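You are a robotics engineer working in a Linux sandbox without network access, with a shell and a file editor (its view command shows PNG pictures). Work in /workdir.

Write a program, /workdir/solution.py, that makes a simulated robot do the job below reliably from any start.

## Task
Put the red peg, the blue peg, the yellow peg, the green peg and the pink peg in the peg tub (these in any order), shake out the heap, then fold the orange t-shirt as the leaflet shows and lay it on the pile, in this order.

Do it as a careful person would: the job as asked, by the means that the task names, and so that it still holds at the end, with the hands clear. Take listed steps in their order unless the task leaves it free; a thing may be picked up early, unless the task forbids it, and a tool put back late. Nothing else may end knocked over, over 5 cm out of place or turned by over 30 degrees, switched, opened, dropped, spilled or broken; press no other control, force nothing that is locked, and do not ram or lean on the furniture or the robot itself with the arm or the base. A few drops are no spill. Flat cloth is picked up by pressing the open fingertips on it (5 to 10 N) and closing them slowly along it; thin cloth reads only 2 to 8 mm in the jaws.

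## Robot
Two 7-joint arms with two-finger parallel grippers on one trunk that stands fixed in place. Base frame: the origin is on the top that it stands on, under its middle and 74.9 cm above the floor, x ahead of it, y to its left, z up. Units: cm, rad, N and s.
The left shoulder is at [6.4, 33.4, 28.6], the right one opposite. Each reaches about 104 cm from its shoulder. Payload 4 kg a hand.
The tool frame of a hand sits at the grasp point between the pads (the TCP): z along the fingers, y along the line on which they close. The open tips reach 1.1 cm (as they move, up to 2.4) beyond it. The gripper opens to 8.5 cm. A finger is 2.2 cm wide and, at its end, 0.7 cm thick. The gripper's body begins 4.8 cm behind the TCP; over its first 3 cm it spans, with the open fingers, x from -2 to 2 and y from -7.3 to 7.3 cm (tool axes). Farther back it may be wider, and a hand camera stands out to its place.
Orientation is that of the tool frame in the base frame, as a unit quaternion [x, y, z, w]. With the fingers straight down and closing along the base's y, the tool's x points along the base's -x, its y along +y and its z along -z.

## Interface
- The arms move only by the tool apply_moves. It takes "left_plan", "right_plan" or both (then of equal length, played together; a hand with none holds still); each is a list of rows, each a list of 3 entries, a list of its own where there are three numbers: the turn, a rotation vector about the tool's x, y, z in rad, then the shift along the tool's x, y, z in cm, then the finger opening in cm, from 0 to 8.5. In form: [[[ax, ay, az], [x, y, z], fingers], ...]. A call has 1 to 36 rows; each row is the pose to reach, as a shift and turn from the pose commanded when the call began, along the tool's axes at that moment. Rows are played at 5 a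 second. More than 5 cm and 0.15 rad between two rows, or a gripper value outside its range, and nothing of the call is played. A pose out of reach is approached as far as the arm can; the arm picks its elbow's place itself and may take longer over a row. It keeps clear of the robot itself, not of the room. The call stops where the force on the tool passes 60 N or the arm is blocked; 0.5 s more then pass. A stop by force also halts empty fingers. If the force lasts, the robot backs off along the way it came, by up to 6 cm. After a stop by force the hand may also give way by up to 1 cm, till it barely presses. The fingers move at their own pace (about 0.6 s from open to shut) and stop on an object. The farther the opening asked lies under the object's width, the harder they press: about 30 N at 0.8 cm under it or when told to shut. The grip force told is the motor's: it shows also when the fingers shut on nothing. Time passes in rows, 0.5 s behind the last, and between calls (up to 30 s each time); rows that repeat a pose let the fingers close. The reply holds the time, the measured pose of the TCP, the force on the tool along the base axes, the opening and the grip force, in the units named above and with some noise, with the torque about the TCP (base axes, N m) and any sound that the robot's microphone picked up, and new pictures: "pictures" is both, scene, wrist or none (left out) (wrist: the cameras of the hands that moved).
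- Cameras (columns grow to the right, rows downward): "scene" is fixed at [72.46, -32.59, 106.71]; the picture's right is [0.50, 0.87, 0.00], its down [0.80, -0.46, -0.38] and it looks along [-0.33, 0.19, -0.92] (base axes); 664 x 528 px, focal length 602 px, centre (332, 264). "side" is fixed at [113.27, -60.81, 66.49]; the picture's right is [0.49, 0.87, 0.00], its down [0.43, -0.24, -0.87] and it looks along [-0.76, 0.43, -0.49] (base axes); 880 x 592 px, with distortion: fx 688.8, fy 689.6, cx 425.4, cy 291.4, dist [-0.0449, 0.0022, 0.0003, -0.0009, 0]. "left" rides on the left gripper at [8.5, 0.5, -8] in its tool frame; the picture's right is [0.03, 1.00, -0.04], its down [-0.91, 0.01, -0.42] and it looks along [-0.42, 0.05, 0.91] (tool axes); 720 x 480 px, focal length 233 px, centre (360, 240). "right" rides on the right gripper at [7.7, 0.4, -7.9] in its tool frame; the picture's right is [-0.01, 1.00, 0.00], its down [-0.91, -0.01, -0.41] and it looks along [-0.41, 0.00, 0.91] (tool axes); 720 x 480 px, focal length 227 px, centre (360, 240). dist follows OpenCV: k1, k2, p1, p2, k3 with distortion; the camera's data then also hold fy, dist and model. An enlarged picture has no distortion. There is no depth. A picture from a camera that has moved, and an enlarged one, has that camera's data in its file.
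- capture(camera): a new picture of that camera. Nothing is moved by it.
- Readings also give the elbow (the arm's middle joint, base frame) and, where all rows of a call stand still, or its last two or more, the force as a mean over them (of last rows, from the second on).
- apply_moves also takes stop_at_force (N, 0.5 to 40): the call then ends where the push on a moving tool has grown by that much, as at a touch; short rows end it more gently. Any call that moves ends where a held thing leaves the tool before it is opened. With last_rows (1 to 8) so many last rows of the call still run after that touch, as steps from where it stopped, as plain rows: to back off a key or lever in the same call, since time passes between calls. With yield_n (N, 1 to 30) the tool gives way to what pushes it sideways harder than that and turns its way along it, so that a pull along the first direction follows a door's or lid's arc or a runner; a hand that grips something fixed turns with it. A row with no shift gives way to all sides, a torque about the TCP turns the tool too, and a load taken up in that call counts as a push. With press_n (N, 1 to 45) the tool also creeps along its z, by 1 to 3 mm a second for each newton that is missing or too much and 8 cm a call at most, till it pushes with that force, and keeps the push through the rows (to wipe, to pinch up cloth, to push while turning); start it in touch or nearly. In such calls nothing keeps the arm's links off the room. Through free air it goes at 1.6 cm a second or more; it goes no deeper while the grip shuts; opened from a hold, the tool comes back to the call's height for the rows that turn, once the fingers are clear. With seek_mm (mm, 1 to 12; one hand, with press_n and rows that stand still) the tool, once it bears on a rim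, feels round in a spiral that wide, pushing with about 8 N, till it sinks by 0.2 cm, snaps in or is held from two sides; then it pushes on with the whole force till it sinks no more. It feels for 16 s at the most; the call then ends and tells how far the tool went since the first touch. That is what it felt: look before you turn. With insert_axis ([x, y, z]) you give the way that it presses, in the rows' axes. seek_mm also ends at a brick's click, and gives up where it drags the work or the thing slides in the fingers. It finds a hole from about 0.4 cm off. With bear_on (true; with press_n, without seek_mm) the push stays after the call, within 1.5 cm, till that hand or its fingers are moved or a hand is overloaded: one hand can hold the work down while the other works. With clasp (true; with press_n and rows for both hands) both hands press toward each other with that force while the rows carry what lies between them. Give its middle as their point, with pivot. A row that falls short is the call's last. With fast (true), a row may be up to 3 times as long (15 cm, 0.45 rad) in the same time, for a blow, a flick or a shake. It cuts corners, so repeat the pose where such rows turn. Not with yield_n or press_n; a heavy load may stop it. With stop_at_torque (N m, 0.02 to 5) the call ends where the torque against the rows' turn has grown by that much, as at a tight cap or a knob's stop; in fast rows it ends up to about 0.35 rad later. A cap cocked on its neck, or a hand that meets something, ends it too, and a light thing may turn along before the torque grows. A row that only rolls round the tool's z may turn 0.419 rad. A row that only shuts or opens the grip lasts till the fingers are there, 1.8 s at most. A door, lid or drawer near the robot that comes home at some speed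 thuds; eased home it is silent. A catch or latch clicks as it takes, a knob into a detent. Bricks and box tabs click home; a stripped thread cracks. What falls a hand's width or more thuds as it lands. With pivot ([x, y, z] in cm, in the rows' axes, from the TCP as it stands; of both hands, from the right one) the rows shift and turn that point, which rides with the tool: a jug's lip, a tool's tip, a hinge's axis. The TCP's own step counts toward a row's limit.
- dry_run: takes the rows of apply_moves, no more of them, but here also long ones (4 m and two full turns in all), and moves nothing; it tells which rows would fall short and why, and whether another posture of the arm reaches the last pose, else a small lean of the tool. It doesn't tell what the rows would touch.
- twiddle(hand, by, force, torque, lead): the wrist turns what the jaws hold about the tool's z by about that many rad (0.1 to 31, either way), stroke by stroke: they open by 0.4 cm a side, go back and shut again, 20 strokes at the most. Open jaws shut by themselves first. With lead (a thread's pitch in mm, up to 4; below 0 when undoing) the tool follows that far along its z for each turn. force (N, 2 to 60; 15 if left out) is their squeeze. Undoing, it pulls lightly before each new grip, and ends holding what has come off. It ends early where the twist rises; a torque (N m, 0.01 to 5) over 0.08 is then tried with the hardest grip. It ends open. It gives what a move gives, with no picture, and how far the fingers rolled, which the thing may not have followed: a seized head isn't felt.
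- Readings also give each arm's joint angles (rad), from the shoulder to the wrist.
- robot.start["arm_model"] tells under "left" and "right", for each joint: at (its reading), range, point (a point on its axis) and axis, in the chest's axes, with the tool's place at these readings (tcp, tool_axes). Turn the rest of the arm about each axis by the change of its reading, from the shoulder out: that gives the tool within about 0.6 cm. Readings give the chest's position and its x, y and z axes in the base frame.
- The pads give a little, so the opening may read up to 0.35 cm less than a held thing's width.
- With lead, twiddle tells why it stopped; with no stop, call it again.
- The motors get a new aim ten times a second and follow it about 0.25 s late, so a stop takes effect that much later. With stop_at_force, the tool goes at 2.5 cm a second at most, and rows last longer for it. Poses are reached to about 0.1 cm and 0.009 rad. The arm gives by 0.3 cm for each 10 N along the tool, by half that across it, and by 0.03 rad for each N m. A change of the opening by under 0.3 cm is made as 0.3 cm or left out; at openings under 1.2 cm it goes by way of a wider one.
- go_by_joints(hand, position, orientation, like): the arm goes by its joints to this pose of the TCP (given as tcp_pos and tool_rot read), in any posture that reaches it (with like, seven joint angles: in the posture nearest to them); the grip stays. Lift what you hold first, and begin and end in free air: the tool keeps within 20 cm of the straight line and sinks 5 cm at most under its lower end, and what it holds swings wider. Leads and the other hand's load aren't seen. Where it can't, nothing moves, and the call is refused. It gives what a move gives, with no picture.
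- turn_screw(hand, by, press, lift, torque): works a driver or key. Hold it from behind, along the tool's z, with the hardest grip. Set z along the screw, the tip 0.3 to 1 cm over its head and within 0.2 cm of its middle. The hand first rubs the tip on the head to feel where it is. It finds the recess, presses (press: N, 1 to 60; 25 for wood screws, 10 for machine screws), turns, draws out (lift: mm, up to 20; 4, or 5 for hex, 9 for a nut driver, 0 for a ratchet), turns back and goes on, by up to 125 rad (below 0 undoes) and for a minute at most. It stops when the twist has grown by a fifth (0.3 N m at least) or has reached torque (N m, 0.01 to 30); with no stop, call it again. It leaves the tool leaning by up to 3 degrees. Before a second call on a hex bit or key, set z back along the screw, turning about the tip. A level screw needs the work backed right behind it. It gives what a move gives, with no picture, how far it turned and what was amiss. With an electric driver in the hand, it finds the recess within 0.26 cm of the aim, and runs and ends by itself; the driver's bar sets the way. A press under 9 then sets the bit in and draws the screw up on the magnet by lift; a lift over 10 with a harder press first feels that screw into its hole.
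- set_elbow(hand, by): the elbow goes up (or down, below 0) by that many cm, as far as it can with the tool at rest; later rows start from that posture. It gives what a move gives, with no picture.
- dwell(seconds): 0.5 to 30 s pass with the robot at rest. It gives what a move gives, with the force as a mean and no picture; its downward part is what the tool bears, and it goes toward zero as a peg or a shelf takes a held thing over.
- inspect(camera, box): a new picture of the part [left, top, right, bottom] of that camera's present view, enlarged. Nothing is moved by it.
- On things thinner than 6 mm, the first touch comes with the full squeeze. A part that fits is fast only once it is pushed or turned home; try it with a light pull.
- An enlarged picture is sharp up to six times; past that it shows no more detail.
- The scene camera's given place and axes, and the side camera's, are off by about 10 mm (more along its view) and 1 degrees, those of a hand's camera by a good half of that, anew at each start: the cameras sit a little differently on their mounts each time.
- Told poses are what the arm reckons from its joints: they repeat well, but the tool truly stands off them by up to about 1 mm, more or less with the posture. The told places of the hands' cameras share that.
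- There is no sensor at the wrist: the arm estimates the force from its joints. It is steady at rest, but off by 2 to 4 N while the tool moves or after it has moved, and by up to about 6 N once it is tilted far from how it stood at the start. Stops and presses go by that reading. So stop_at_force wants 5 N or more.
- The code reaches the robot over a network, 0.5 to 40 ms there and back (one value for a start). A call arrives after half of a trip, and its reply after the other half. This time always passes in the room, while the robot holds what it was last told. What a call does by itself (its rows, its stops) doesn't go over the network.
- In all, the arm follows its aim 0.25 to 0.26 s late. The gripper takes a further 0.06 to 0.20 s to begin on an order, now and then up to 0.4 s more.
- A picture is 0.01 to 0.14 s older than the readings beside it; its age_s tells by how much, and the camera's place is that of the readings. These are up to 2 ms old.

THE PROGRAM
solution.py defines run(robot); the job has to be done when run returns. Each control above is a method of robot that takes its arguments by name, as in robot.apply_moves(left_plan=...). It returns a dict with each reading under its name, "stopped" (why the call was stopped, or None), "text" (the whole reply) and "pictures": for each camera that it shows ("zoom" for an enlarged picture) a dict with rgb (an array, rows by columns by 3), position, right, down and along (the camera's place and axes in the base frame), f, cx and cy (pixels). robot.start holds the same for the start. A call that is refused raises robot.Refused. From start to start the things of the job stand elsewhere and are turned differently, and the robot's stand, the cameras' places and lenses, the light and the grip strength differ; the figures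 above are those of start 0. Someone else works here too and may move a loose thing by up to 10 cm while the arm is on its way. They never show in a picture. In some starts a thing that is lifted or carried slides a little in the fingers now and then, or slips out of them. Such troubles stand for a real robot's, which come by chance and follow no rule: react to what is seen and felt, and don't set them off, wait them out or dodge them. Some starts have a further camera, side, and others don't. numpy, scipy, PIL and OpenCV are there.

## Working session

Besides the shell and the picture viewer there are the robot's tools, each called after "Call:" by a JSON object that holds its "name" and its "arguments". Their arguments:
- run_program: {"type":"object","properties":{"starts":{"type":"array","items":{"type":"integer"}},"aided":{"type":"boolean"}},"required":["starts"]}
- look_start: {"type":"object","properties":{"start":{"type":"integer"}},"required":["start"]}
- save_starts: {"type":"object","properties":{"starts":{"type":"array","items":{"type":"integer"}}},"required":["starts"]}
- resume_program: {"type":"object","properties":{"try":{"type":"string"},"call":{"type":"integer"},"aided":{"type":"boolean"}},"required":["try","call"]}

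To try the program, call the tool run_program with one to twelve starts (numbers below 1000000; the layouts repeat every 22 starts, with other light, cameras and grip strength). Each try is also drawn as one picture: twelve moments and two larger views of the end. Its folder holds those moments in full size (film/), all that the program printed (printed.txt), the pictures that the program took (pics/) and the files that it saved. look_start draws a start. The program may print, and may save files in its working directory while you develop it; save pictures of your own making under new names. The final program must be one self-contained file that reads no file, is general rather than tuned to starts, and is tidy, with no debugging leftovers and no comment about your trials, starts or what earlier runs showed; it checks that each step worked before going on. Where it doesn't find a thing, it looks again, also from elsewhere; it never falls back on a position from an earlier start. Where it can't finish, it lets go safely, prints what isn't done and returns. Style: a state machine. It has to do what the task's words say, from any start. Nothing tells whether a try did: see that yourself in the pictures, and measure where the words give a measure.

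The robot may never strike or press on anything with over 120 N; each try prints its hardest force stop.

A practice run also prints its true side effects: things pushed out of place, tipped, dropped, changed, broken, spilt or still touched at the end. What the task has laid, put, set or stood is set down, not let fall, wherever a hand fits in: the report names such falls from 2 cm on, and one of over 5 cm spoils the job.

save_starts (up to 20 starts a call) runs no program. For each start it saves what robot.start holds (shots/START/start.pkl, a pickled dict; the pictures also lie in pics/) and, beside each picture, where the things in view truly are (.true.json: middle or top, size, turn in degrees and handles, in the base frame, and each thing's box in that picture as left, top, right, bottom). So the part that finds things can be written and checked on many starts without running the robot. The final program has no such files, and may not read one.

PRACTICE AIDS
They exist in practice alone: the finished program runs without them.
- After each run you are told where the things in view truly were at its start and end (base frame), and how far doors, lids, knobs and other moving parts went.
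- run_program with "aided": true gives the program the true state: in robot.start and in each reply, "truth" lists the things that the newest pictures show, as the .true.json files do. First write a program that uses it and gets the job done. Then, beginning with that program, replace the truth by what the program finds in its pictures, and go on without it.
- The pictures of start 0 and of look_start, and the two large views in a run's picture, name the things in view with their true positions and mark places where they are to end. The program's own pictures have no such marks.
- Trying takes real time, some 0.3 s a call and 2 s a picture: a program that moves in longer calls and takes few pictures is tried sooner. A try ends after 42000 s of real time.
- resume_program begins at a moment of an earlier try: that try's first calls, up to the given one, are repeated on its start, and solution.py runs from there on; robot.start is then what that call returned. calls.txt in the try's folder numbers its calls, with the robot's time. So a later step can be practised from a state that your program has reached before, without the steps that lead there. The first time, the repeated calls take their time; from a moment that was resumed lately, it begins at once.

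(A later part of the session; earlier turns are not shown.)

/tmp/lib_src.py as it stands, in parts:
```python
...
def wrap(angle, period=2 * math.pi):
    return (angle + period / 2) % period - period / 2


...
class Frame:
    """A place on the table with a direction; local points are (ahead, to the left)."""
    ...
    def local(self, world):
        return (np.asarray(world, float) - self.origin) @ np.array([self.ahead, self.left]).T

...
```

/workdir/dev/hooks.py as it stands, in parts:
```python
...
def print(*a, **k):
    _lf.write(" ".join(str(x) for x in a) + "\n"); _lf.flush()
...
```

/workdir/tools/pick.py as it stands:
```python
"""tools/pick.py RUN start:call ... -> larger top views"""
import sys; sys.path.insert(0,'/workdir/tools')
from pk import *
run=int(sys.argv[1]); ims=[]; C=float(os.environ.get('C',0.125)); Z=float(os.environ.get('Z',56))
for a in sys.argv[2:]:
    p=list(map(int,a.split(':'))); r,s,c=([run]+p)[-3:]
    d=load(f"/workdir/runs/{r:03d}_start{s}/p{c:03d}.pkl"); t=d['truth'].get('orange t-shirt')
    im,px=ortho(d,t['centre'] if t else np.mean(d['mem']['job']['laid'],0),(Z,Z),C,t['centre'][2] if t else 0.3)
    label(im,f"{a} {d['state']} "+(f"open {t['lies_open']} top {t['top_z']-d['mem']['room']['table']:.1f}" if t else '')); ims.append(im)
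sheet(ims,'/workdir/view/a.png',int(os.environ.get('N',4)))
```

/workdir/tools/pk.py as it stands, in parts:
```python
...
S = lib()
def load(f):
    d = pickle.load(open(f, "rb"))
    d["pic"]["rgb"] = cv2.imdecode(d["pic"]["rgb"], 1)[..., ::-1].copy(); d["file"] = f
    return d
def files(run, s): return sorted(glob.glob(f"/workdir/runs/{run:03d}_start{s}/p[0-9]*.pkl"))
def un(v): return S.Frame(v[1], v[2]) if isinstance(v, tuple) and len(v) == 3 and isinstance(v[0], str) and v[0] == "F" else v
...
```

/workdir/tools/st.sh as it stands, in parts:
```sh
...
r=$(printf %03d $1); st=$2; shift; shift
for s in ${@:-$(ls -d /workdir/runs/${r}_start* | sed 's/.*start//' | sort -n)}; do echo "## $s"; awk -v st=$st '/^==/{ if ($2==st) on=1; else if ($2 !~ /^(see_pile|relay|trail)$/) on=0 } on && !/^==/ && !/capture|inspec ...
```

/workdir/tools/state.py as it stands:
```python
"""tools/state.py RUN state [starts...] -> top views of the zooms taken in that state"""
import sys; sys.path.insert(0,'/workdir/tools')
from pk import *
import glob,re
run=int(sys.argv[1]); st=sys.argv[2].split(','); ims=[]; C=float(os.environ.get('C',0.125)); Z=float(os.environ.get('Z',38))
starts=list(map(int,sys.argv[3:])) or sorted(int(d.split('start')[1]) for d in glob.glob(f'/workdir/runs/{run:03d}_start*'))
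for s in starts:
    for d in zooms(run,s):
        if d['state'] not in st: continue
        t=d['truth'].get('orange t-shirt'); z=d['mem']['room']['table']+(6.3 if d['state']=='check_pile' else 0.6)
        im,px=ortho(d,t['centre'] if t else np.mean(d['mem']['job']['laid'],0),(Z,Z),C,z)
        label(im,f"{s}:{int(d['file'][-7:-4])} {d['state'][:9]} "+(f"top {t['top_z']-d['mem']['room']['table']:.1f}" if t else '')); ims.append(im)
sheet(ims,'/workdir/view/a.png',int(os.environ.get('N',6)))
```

View /workdir/view/a.png

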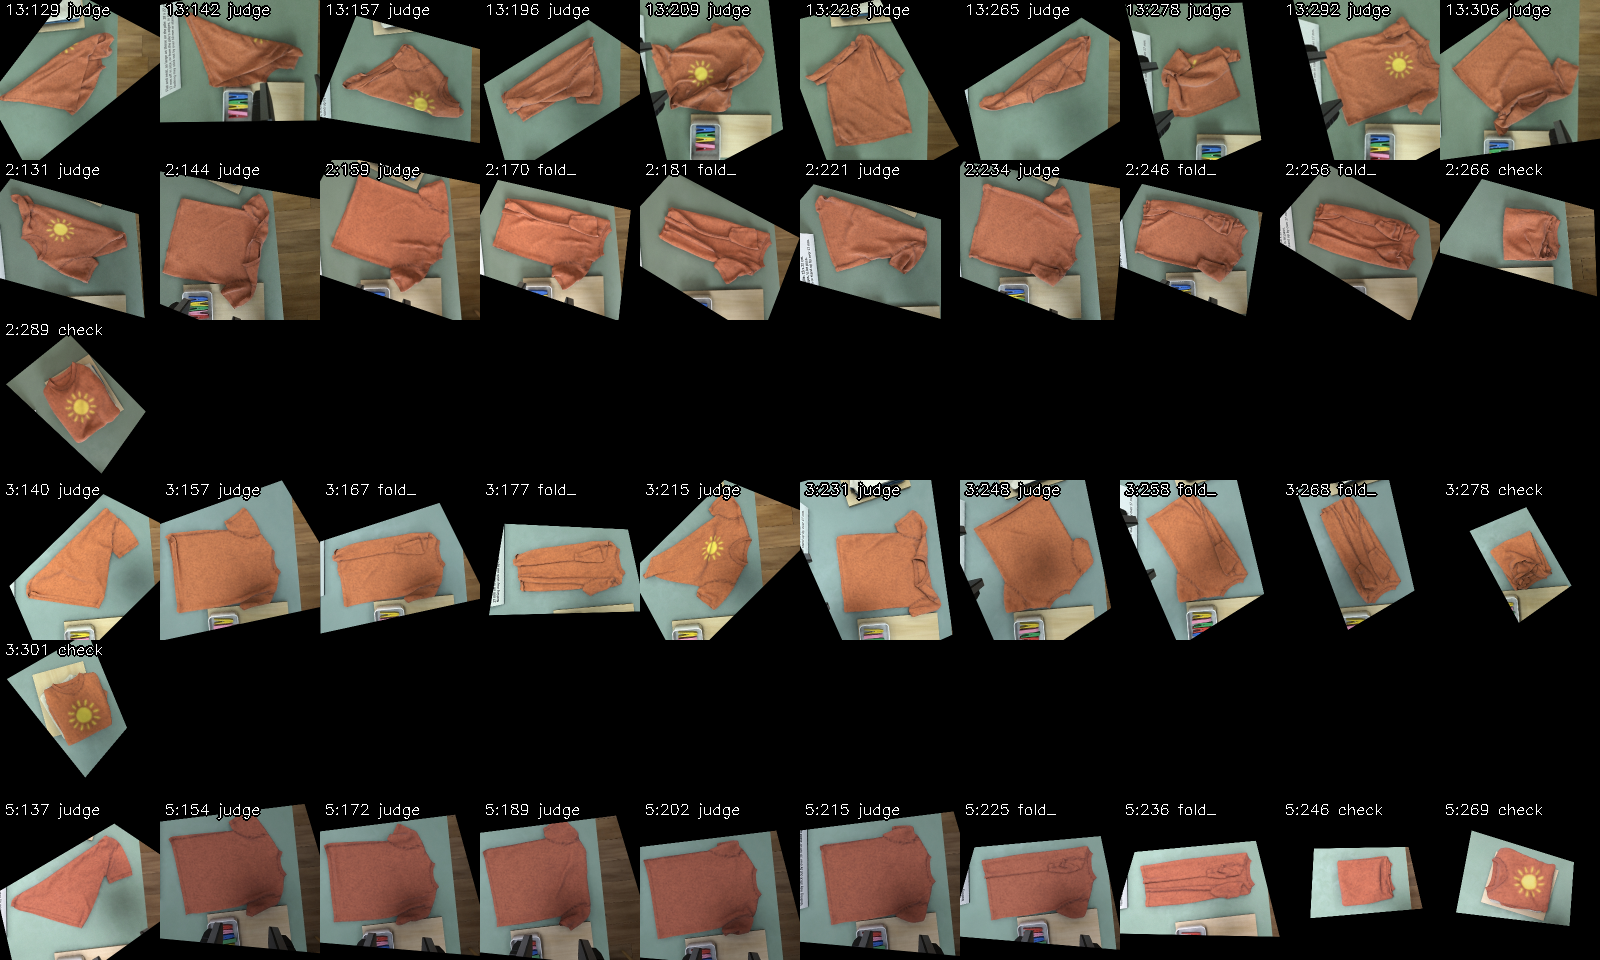

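```bash
cd /workdir && for s in 0 2 3 4 5 6 7 8 9 10 11; do echo "## $s"; grep -E '^   M c[0-9]+ judge|^== (lay_by)|bench' runs/029_start$s/log.txt | sed -E 's/ t=.*//; s/== lay_by_/   ->/; s/judge //; s/ +M //' | tr -d '\n' | sed -E 's/(c[0-9]{3} hem)/\n\1/g' | cut -c1-200; echo; done; N=4 C=0.14 python3 tools/pick.py 29 2:170 2:181 3:167 3:177 5:154 5:172 13:129 13:306
```

```text
## 0
   bench {1: (7.3, [48.5, 9.5], 290), -1: (10.8, [58.5, 7.5], 270)}
c133 hem=5.6e-82 top=39.8 hem_off=29.7 collar_off=3.27 body=0.294 yoke=1 area=696 sun=27 fold=176 move=15 at [93.0, -4.0] 198 open 0.47   ->shoulders
c147 hem=23 top=25.6 hem_off=1.51 collar_off=5.11 body=1 yoke=0.937 area=1249 sun=0 fold=35 move=10.3 at [53.0, 5.0] 291 open 0.82   ->hem
c160 hem=29.4 top=42.1 hem_off=0.838 collar_off=1.24 body=1 yoke=1 area=1345 sun=0 fold=5 move=10.3 at [48.0, 10.0] 291 open 0.9

## 2
   bench {1: (13.6, [54.5, 9.5], 260), -1: (12.8, [60.5, 7.5], 250)}
c131 hem=2.95e-23 top=41 hem_off=33.4 collar_off=2.63 body=0.388 yoke=1 area=810 sun=37.1 fold=160 move=17.5 at [78.0, -27.0] 129 open 0.55   ->shoulders
c144 hem=26.6 top=32.3 hem_off=1.31 collar_off=4.71 body=1 yoke=0.968 area=1286 sun=0 fold=9.45 move=15.8 at [54.0, 7.0] 258 open 0.85   ->hem
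c159 hem=27.3 top=51.1 hem_off=0.803 collar_off=1.15 body=1 yoke=1 area=1427 sun=0 fold=9.68 move=15.8 at [62.0, 8.0] 250 open 0.94
c221 hem=27.6 top=9.43 hem_off=1.84 collar_off=14.4 body=0.761 yoke=0.265 area=881 sun=0 fold=158 move=16.4 at [64.0, 16.0] 287 open 0.59   ->hem
c234 hem=24.7 top=31.1 hem_off=1.29 collar_off=0.973 body=1 yoke=0.995 area=1271 sun=0 fold=10 move=15.8 at [57.0, 11.0] 256 open 0.84

## 3
   bench {1: (11.4, [46.5, 5.5], 290), -1: (12.0, [76.5, -4.5], 210)}
c140 hem=27.9 top=11.6 hem_off=1.39 collar_off=13.6 body=0.77 yoke=0.286 area=914 sun=0 fold=93.8 move=14.4 at [43.0, -6.0] 351 open 0.61   ->hem
c157 hem=29.3 top=30.1 hem_off=0.92 collar_off=2.04 body=1 yoke=0.995 area=1345 sun=0 fold=9.48 move=14.4 at [49.0, 8.0] 278 open 0.86
c215 hem=0.27 top=43.2 hem_off=29.2 collar_off=2.13 body=0.598 yoke=1 area=994 sun=31.5 fold=47.1 move=15 at [69.0, 5.0] 260 open 0.66   ->shoulders
c231 hem=26.8 top=24.4 hem_off=0.677 collar_off=5.78 body=1 yoke=0.82 area=1235 sun=0 fold=8.2 move=14.4 at [53.0, 1.0] 277 open 0.8   ->hem
c248 hem=28.4 top=42.5 hem_off=0.808 collar_off=2.28 body=1 yoke=1 area=1377 sun=0 fold=9.71 move=15 at [76.0, -4.0] 212 open 0.9

## 4
   bench {1: (8.4, [48.5, 5.5], 280), -1: (8.4, [72.5, -2.5], 210)}
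c131 hem=5.22e-05 top=57.8 hem_off=25.3 collar_off=1.95 body=0.497 yoke=1 area=906 sun=39.2 fold=107 move=20 at [77.0, -32.0] 124 open 0.64   ->shoulders
c146 hem=25.3 top=44.3 hem_off=1.49 collar_off=1.57 body=1 yoke=1 area=1319 sun=0 fold=6.69 move=11.4 at [49.0, 2.0] 281 open 0.91

## 5
   bench {1: (10.9, [48.5, 7.5], 280), -1: (13.0, [64.5, 5.5], 250)}
c137 hem=28 top=10.3 hem_off=1.85 collar_off=16.9 body=0.683 yoke=0.185 area=818 sun=0 fold=201 move=13.9 at [48.0, -1.0] 342 open 0.56   ->hem
c154 hem=29.1 top=36.7 hem_off=1.06 collar_off=2.82 body=1 yoke=1 area=1354 sun=0 fold=7.27 move=13.9 at [49.0, 8.0] 280 open 0.89   ->hem
c172 hem=28.5 top=34.2 hem_off=1.27 collar_off=1.25 body=1 yoke=1 area=1344 sun=0 fold=36.1 move=13.9 at [51.0, 9.0] 275 open 0.88   ->shoulders
c189 hem=25.6 top=37.8 hem_off=0.731 collar_off=3.41 body=1 yoke=1 area=1342 sun=0 fold=6.84 move=13.9 at [51.0, 5.0] 280 open 0.89   ->hem
c202 hem=24.8 top=32.1 hem_off=1.07 collar_off=1.32 body=1 yoke=1 area=1369 sun=0 fold=35.1 move=13.9 at [50.0, 9.0] 280 open 0.9   ->hem
c215 hem=21.2 top=34.5 hem_off=0.83 collar_off=1.07 body=1 yoke=1 area=1382 sun=0 fold=7.31 move=13.9 at [49.0, 8.0] 279 open 0.9

## 6
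   bench {1: (12.6, [48.5, 5.5], 270), -1: (13.3, [58.5, 1.5], 250)}
c134 hem=22.2 top=26.4 hem_off=3.46 collar_off=10.1 body=0.722 yoke=0.46 area=861 sun=0 fold=167 move=15.6 at [66.0, 4.0] 271 open 0.59   ->hem
c147 hem=22.8 top=26.1 hem_off=2.13 collar_off=2.58 body=1 yoke=1 area=1266 sun=0 fold=9.02 move=15.6 at [51.0, 7.0] 268 open 0.84

## 7
   bench {1: (15.2, [48.5, 5.5], 280), -1: (13.1, [60.5, -0.5], 260)}
c133 hem=3.7 top=43.8 hem_off=25.1 collar_off=3.11 body=0.616 yoke=1 area=979 sun=1.7 fold=164 move=17.8 at [86.0, -29.0] 160 open 0.65   ->shoulders
c146 hem=25.6 top=34.8 hem_off=1.65 collar_off=1.12 body=1 yoke=1 area=1314 sun=11.2 fold=11 move=16.1 at [63.0, -3.0] 256 open 0.87   ->hem
c162 hem=11.6 top=31.8 hem_off=9.08 collar_off=1.84 body=0.954 yoke=1 area=1311 sun=0 fold=19 move=17.3 at [46.0, -40.0] 78 open 0.85   ->shoulders
c180 hem=21.1 top=42 hem_off=0.955 collar_off=3.53 body=1 yoke=1 area=1325 sun=0 fold=36.4 move=16.1 at [57.0, -1.0] 270 open 0.87   ->hem
c193 hem=25.3 top=34.8 hem_off=1.62 collar_off=1.28 body=1 yoke=1 area=1380 sun=0 fold=11.3 move=17.7 at [57.0, -39.0] 91 open 0.91

## 8
   bench {1: (8.7, [52.5, 13.5], 280), -1: (11.0, [52.5, 13.5], 280)}
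c133 hem=1.85 top=49.7 hem_off=30.6 collar_off=2.1 body=0.548 yoke=1 area=937 sun=28.5 fold=88.9 move=14.3 at [86.0, -9.0] 170 open 0.64   ->shoulders
c147 hem=26.2 top=34.7 hem_off=1.87 collar_off=3.73 body=1 yoke=1 area=1301 sun=0 fold=6.45 move=11.7 at [52.0, 10.0] 283 open 0.86   ->hem
c160 hem=26 top=38.6 hem_off=1.2 collar_off=1.42 body=1 yoke=1 area=1327 sun=0 fold=34.9 move=11.7 at [52.0, 14.0] 281 open 0.88   ->hem
c173 hem=28.3 top=39.3 hem_off=0.67 collar_off=1.38 body=1 yoke=1 area=1354 sun=0 fold=35.3 move=11.7 at [54.0, 15.0] 277 open 0.9   ->shoulders
c190 hem=26.9 top=36.6 hem_off=0.857 collar_off=3.12 body=1 yoke=1 area=1377 sun=0 fold=5.96 move=11.7 at [51.0, 13.0] 283 open 0.91

## 9
   bench {1: (6.2, [44.5, 9.5], 290), -1: (9.0, [52.5, 11.5], 270)}
c132 hem=27 top=2.9 hem_off=0.427 collar_off=6.37 body=1 yoke=0.614 area=1183 sun=0 fold=109 move=9.18 at [44.0, -23.0] 35 open 0.81   ->hem
c145 hem=26.4 top=41 hem_off=0.476 collar_off=1.52 body=1 yoke=1 area=1368 sun=0 fold=4.17 move=9.18 at [45.0, 11.0] 287 open 0.91

## 10
   bench {1: (13.0, [52.5, -28.5], 90), -1: (11.5, [52.5, -28.5], 90)}
c135 hem=13.3 top=6.24 hem_off=12.1 collar_off=17.5 body=0.474 yoke=0.0952 area=590 sun=20.2 fold=172 move=16 at [56.0, -20.0] 39 open 0.41   ->hem
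c148 hem=8.99 top=30.2 hem_off=4.7 collar_off=3.29 body=0.881 yoke=0.852 area=1052 sun=0 fold=32.6 move=15 at [52.0, -33.0] 99 open 0.7   ->shoulders
c164 hem=30 top=16.4 hem_off=0.306 collar_off=7.52 body=1 yoke=0.688 area=1179 sun=0 fold=50 move=14.9 at [53.0, -27.0] 82 open 0.78   ->hem
c177 hem=28.8 top=37 hem_off=0.907 collar_off=1.15 body=1 yoke=1 area=1340 sun=0 fold=8.7 move=14.9 at [52.0, -29.0] 90 open 0.88

## 11
   bench {1: (7.9, [50.5, 7.5], 280), -1: (10.1, [54.5, 7.5], 270)}
c139 hem=18.3 top=13.2 hem_off=6.76 collar_off=18.1 body=0.7 yoke=0.0582 area=712 sun=18.8 fold=82.5 move=11.3 at [61.0, -32.0] 75 open 0.49   ->hem
c154 hem=5.42 top=35.7 hem_off=6.87 collar_off=2.27 body=0.934 yoke=0.995 area=1161 sun=32.5 fold=36.9 move=12.3 at [63.0, 13.0] 257 open 0.77   ->shoulders
c167 hem=29.7 top=12.6 hem_off=0.912 collar_off=7.82 body=1 yoke=0.63 area=1155 sun=0 fold=6.08 move=10.9 at [51.0, 4.0] 284 open 0.76   ->hem
c180 hem=28.3 top=44.8 hem_off=1.03 collar_off=0.961 body=1 yoke=1 area=1400 sun=0 fold=5.71 move=10.9 at [48.0, 10.0] 281 open 0.94

/workdir/view/a.png (800, 1600, 3)
```

View /workdir/view/a.png

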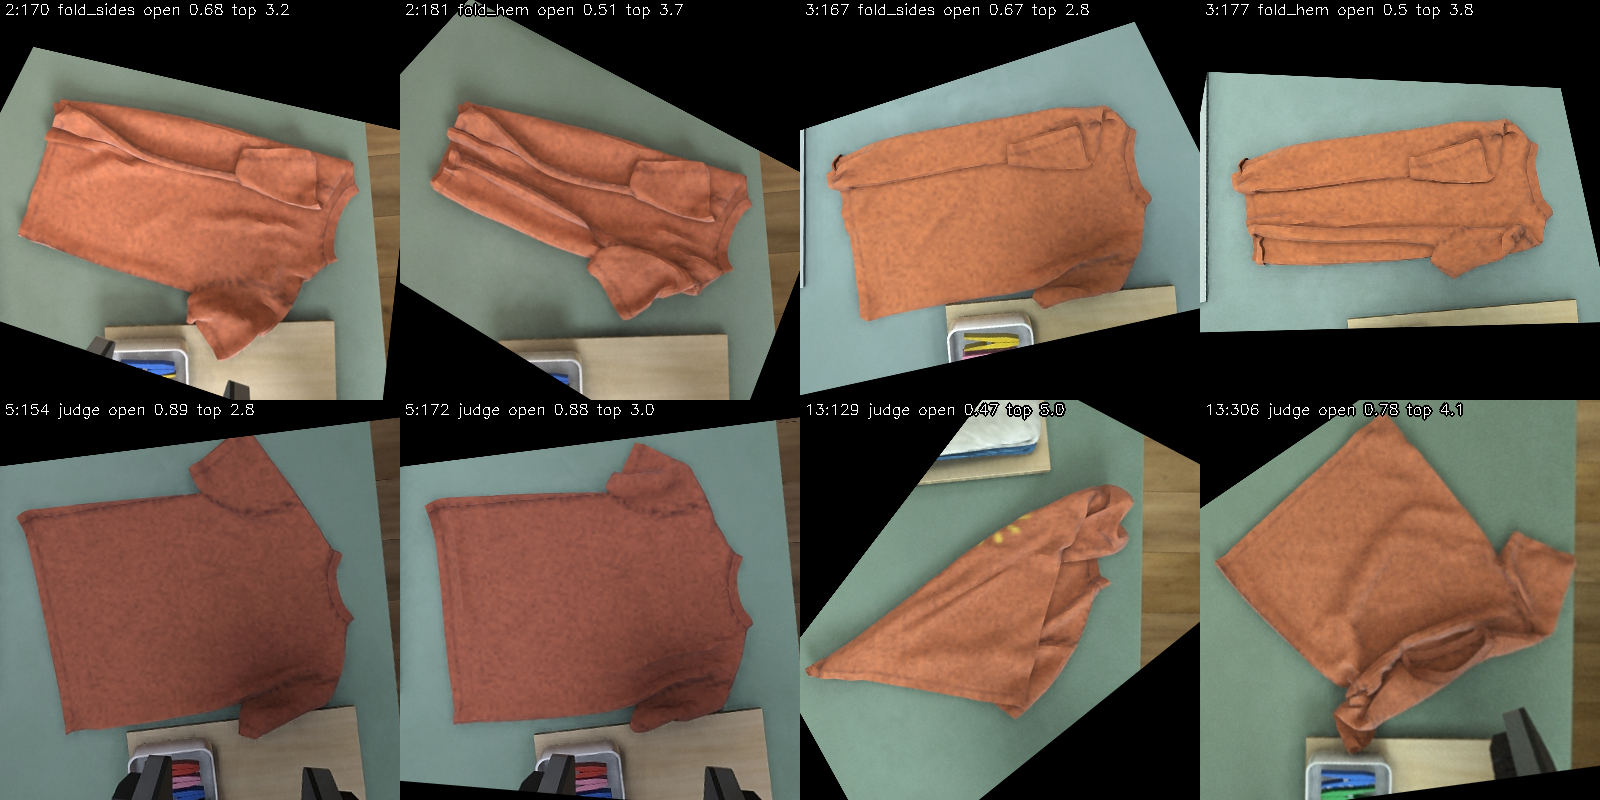

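```bash
cd /workdir && cat > tools/skew.py <<'E'
"""skew.py RUN: true neck / hem corners in the packet's frame before, and in the pile's frame after"""
import sys,math,re; sys.path.insert(0,'/workdir/tools')
from pk import *
np.set_printoptions(precision=1,suppress=True)
for run in map(int,sys.argv[1:]):
  for s in sorted(int(d.split('start')[1]) for d in glob.glob(f'/workdir/runs/{run:03d}_start*')):
    before=None
    for f in files(run,s):
        d=pickle.load(open(f,'rb')); T=d['truth']
        if not d['zoom']: continue
        t=T['orange t-shirt']
        if d['state']=='lay_on_pile': fr=un(d['mem']['job']['frame']); before=f"neck {fr.local(t['neck'][:2])} hem {fr.local(np.array(t['own_corners'])[:2,:2]).ravel()}"
        if d['state']=='check_pile' and before:
            c=T['folded cream t-shirt']; p=un(d['mem']['room']['pile']); P=S.Frame(np.array(c['centre'][:2]),math.radians(c['yaw']+90))
            print(f"{run}:{s}",before,'| neck',p.local(t['neck'][:2]),'hem',p.local(np.array(t['own_corners'])[:2,:2]).ravel(),'| belief off',P.local(p.origin),round(math.degrees(S.wrap(p.angle-P.angle))), 'centre',P.local(t['centre'][:2])); before=None
E
python3 tools/skew.py 28 29; python3 - <<'E'
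import pickle
d=pickle.load(open('/workdir/runs/029_start5/p269.pkl','rb')); print(d['truth']['orange t-shirt']); print(d['truth']['folded cream t-shirt'])
E
```

```text
28:0 neck [8.9 0.1] hem [ 9.8 -2.4  9.9  7.2] | neck [ 8.4 -1.9] hem [ 11.3   6.7  -0.3 -11.2] | belief off [-0.4  0. ] -4 centre [-2.9 -1.5]
28:2 neck [ 6.8 -3.4] hem [  5.  -12.7   3.9   1.3] | neck [11.6 -3.7] hem [ 3.3 11.3  4.  -8.2] | belief off [-0.5  0.2] -1 centre [-1.7 -0.6]
28:3 neck [9.3 0. ] hem [ 8.5 -1.7  7.2  3.7] | neck [11.3 -0.7] hem [ 5.5  5.2  3.7 -7.5] | belief off [0.3 2.1] -58 centre [-1.2  2.8]
28:4 neck [ 9.9 -1. ] hem [ 7.9 -3.5 10.5  6.5] | neck [13.3 -1.1] hem [  3.4  12.1   3.2 -10.5] | belief off [-0.5  0.2] 0 centre [-0.9  0.2]
28:5 neck [10.2  0.8] hem [ 8.4 -3.8  5.9  6.1] | neck [11.3 -5.8] hem [  7.5   4.    0.9 -10.1] | belief off [-0.4  0. ] 0 centre [-1.4 -2.6]
28:5 neck [10.7  1.2] hem [ 6.1 -3.4  6.9  2. ] | neck [12.5 -4.1] hem [ 6.6  6.4  2.3 -9. ] | belief off [-0.2 -0.3] 2 centre [ 0.5 -2.3]
28:7 neck [10.2  0.2] hem [ 7.9 -1.9  7.2  3.9] | neck [11.1 -0.3] hem [ 6.3  7.2  3.7 -7.4] | belief off [-0.2 -0.1] 0 centre [-2.1 -0.3]
28:9 neck [9.5 0.5] hem [ 9.1 -8.9  5.9  5.8] | neck [11.8  3.6] hem [ 3.4  9.7  2.5 -9.4] | belief off [-0.4  0.2] 1 centre [-0.7  0.7]
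28:12 neck [ 9.2 -1.3] hem [ 8.6 -2.2  9.9  4.5] | neck [7.8 0.8] hem [ 3.7  4.2  3.9 -6.4] | belief off [-0.2  0. ] 1 centre [-3.5  0.1]
28:12 neck [9.8 0.6] hem [ 9.3 -2.2  6.2  4.6] | neck [10.1 -0.2] hem [  5.9   4.7   3.2 -11.3] | belief off [-0.  -0.1] 2 centre [-2.5 -1.7]
28:15 neck [10.4  0.5] hem [ 8.8 -2.6  7.5  3.8] | neck [-11.6   4.5] hem [-9.4  7.1 -9.4  0.6] | belief off [-6.3 38.7] 9 centre [-6.9 41.2]
28:18 neck [9.5 2.3] hem [ 8.  -4.6  8.9  2.8] | neck [11.2  0. ] hem [ 4.4  8.2  4.8 -8. ] | belief off [-0.2 -0.1] 1 centre [-2.   0.2]
28:18 neck [10.2 -0.8] hem [ 8.9 -4.1  9.   4. ] | neck [ 9.6 -1. ] hem [  3.6   4.6   6.  -10.2] | belief off [-0.2 -0.1] 2 centre [-2.4 -0.7]
29:0 neck [ 9.4 -0.1] hem [10.9 -4.3  7.5  3.4] | neck [8.8 1.4] hem [ 8.9  6.   7.4 -9.2] | belief off [-0.4 -0.1] 1 centre [-2.1 -0.6]
29:2 neck [10.   1.8] hem [ 6.8 -4.5  7.1  4.5] | neck [11.4  0.7] hem [ 4.2 11.7  3.4 -6.1] | belief off [-0.4  0.2] 0 centre [-2.   1.6]
29:3 neck [ 9.6 -0.2] hem [ 8.3 -3.5  9.1  7.9] | neck [ 9.3 -2.3] hem [  7.4   3.4   7.  -10.1] | belief off [-0.5 -0.5] 1 centre [-1.8 -2.3]
29:4 neck [9.7 0. ] hem [ 9.  -3.5  6.5  4. ] | neck [10.5  3.4] hem [ 3.4  8.4  5.2 -6.7] | belief off [-0.   0.1] 1 centre [-1.6  1. ]
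29:5 neck [10.   0.1] hem [ 9.1 -2.7  9.9  1.3] | neck [10.1 -0.6] hem [ 5.5  4.9  9.4 -5.8] | belief off [0.1 0.1] 2 centre [-1.1 -0.1]
29:6 neck [11.   0.4] hem [ 8.3 -2.5  7.6  4.1] | neck [11.8  2.2] hem [ 3.3  9.5  4.8 -9.4] | belief off [-0.2  0.2] 1 centre [-1.9  2.3]
29:7 neck [10.1  0.1] hem [ 8.5 -2.2  7.8  5.2] | neck [10.1 -1.7] hem [  2.4   5.8   0.8 -11.3] | belief off [-0.3  0. ] 0 centre [-3.9 -2.1]
29:8 neck [9.7 0.7] hem [ 9.4 -2.7  8.6  2.5] | neck [10.5 -0.5] hem [ 7.8  6.9  5.3 -7.2] | belief off [-0.2 -0. ] 1 centre [-1.6 -0.2]
29:9 neck [10.2 -0.1] hem [ 7.3 -5.   7.5  4.4] | neck [10.3  0.1] hem [  3.5   3.4   6.1 -10.5] | belief off [-0.2 -0.1] 1 centre [-1.9 -0.8]
29:10 neck [10.3 -0.5] hem [ 8.1 -0.6  8.7  5.8] | neck [ 8.7 -2.8] hem [ 4.4  1.   3.4 -8.3] | belief off [-0.  -0.3] 1 centre [-3.4 -3.5]
29:11 neck [9.9 0.4] hem [10.5 -2.9  8.1  2.5] | neck [5.5 2.6] hem [ 5.2 10.6  0.1 -3. ] | belief off [-0.3 -0.1] 2 centre [-6.5  3.2]
{'name': 'orange t-shirt', 'centre': [77.6, -13.5, 6.4], 'corners': [[73.1, -1.3, 6.1], [67.8, -21.8, 6.1], [83.8, -24.5, 7.0], [90.0, -6.1, 5.6]], 'top_z': 8.8, 'own_corners': [[74.3, -5.8, 5.1], [85.6, -4.6, 5.1], [82.3, -12.0, 6.6], [72.0, -9.3, 6.6]], 'lies_open': 0.27, 'neck': [80.7, -2.6, 5.1], 'call': 269}
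{'name': 'folded cream t-shirt', 'centre': [77.8, -12.4, 3.9], 'size': [18.9, 22.9, 2.1], 'yaw': -16.0, 'tilt': 0, 'foot_top_z': [2.8, 4.9], 'call': 269}
```

```bash
cd /workdir && Z=50 C=0.135 N=5 python3 tools/state.py 29 fold_hem
```

```text
/workdir/view/a.png (1110, 1850, 3)
```

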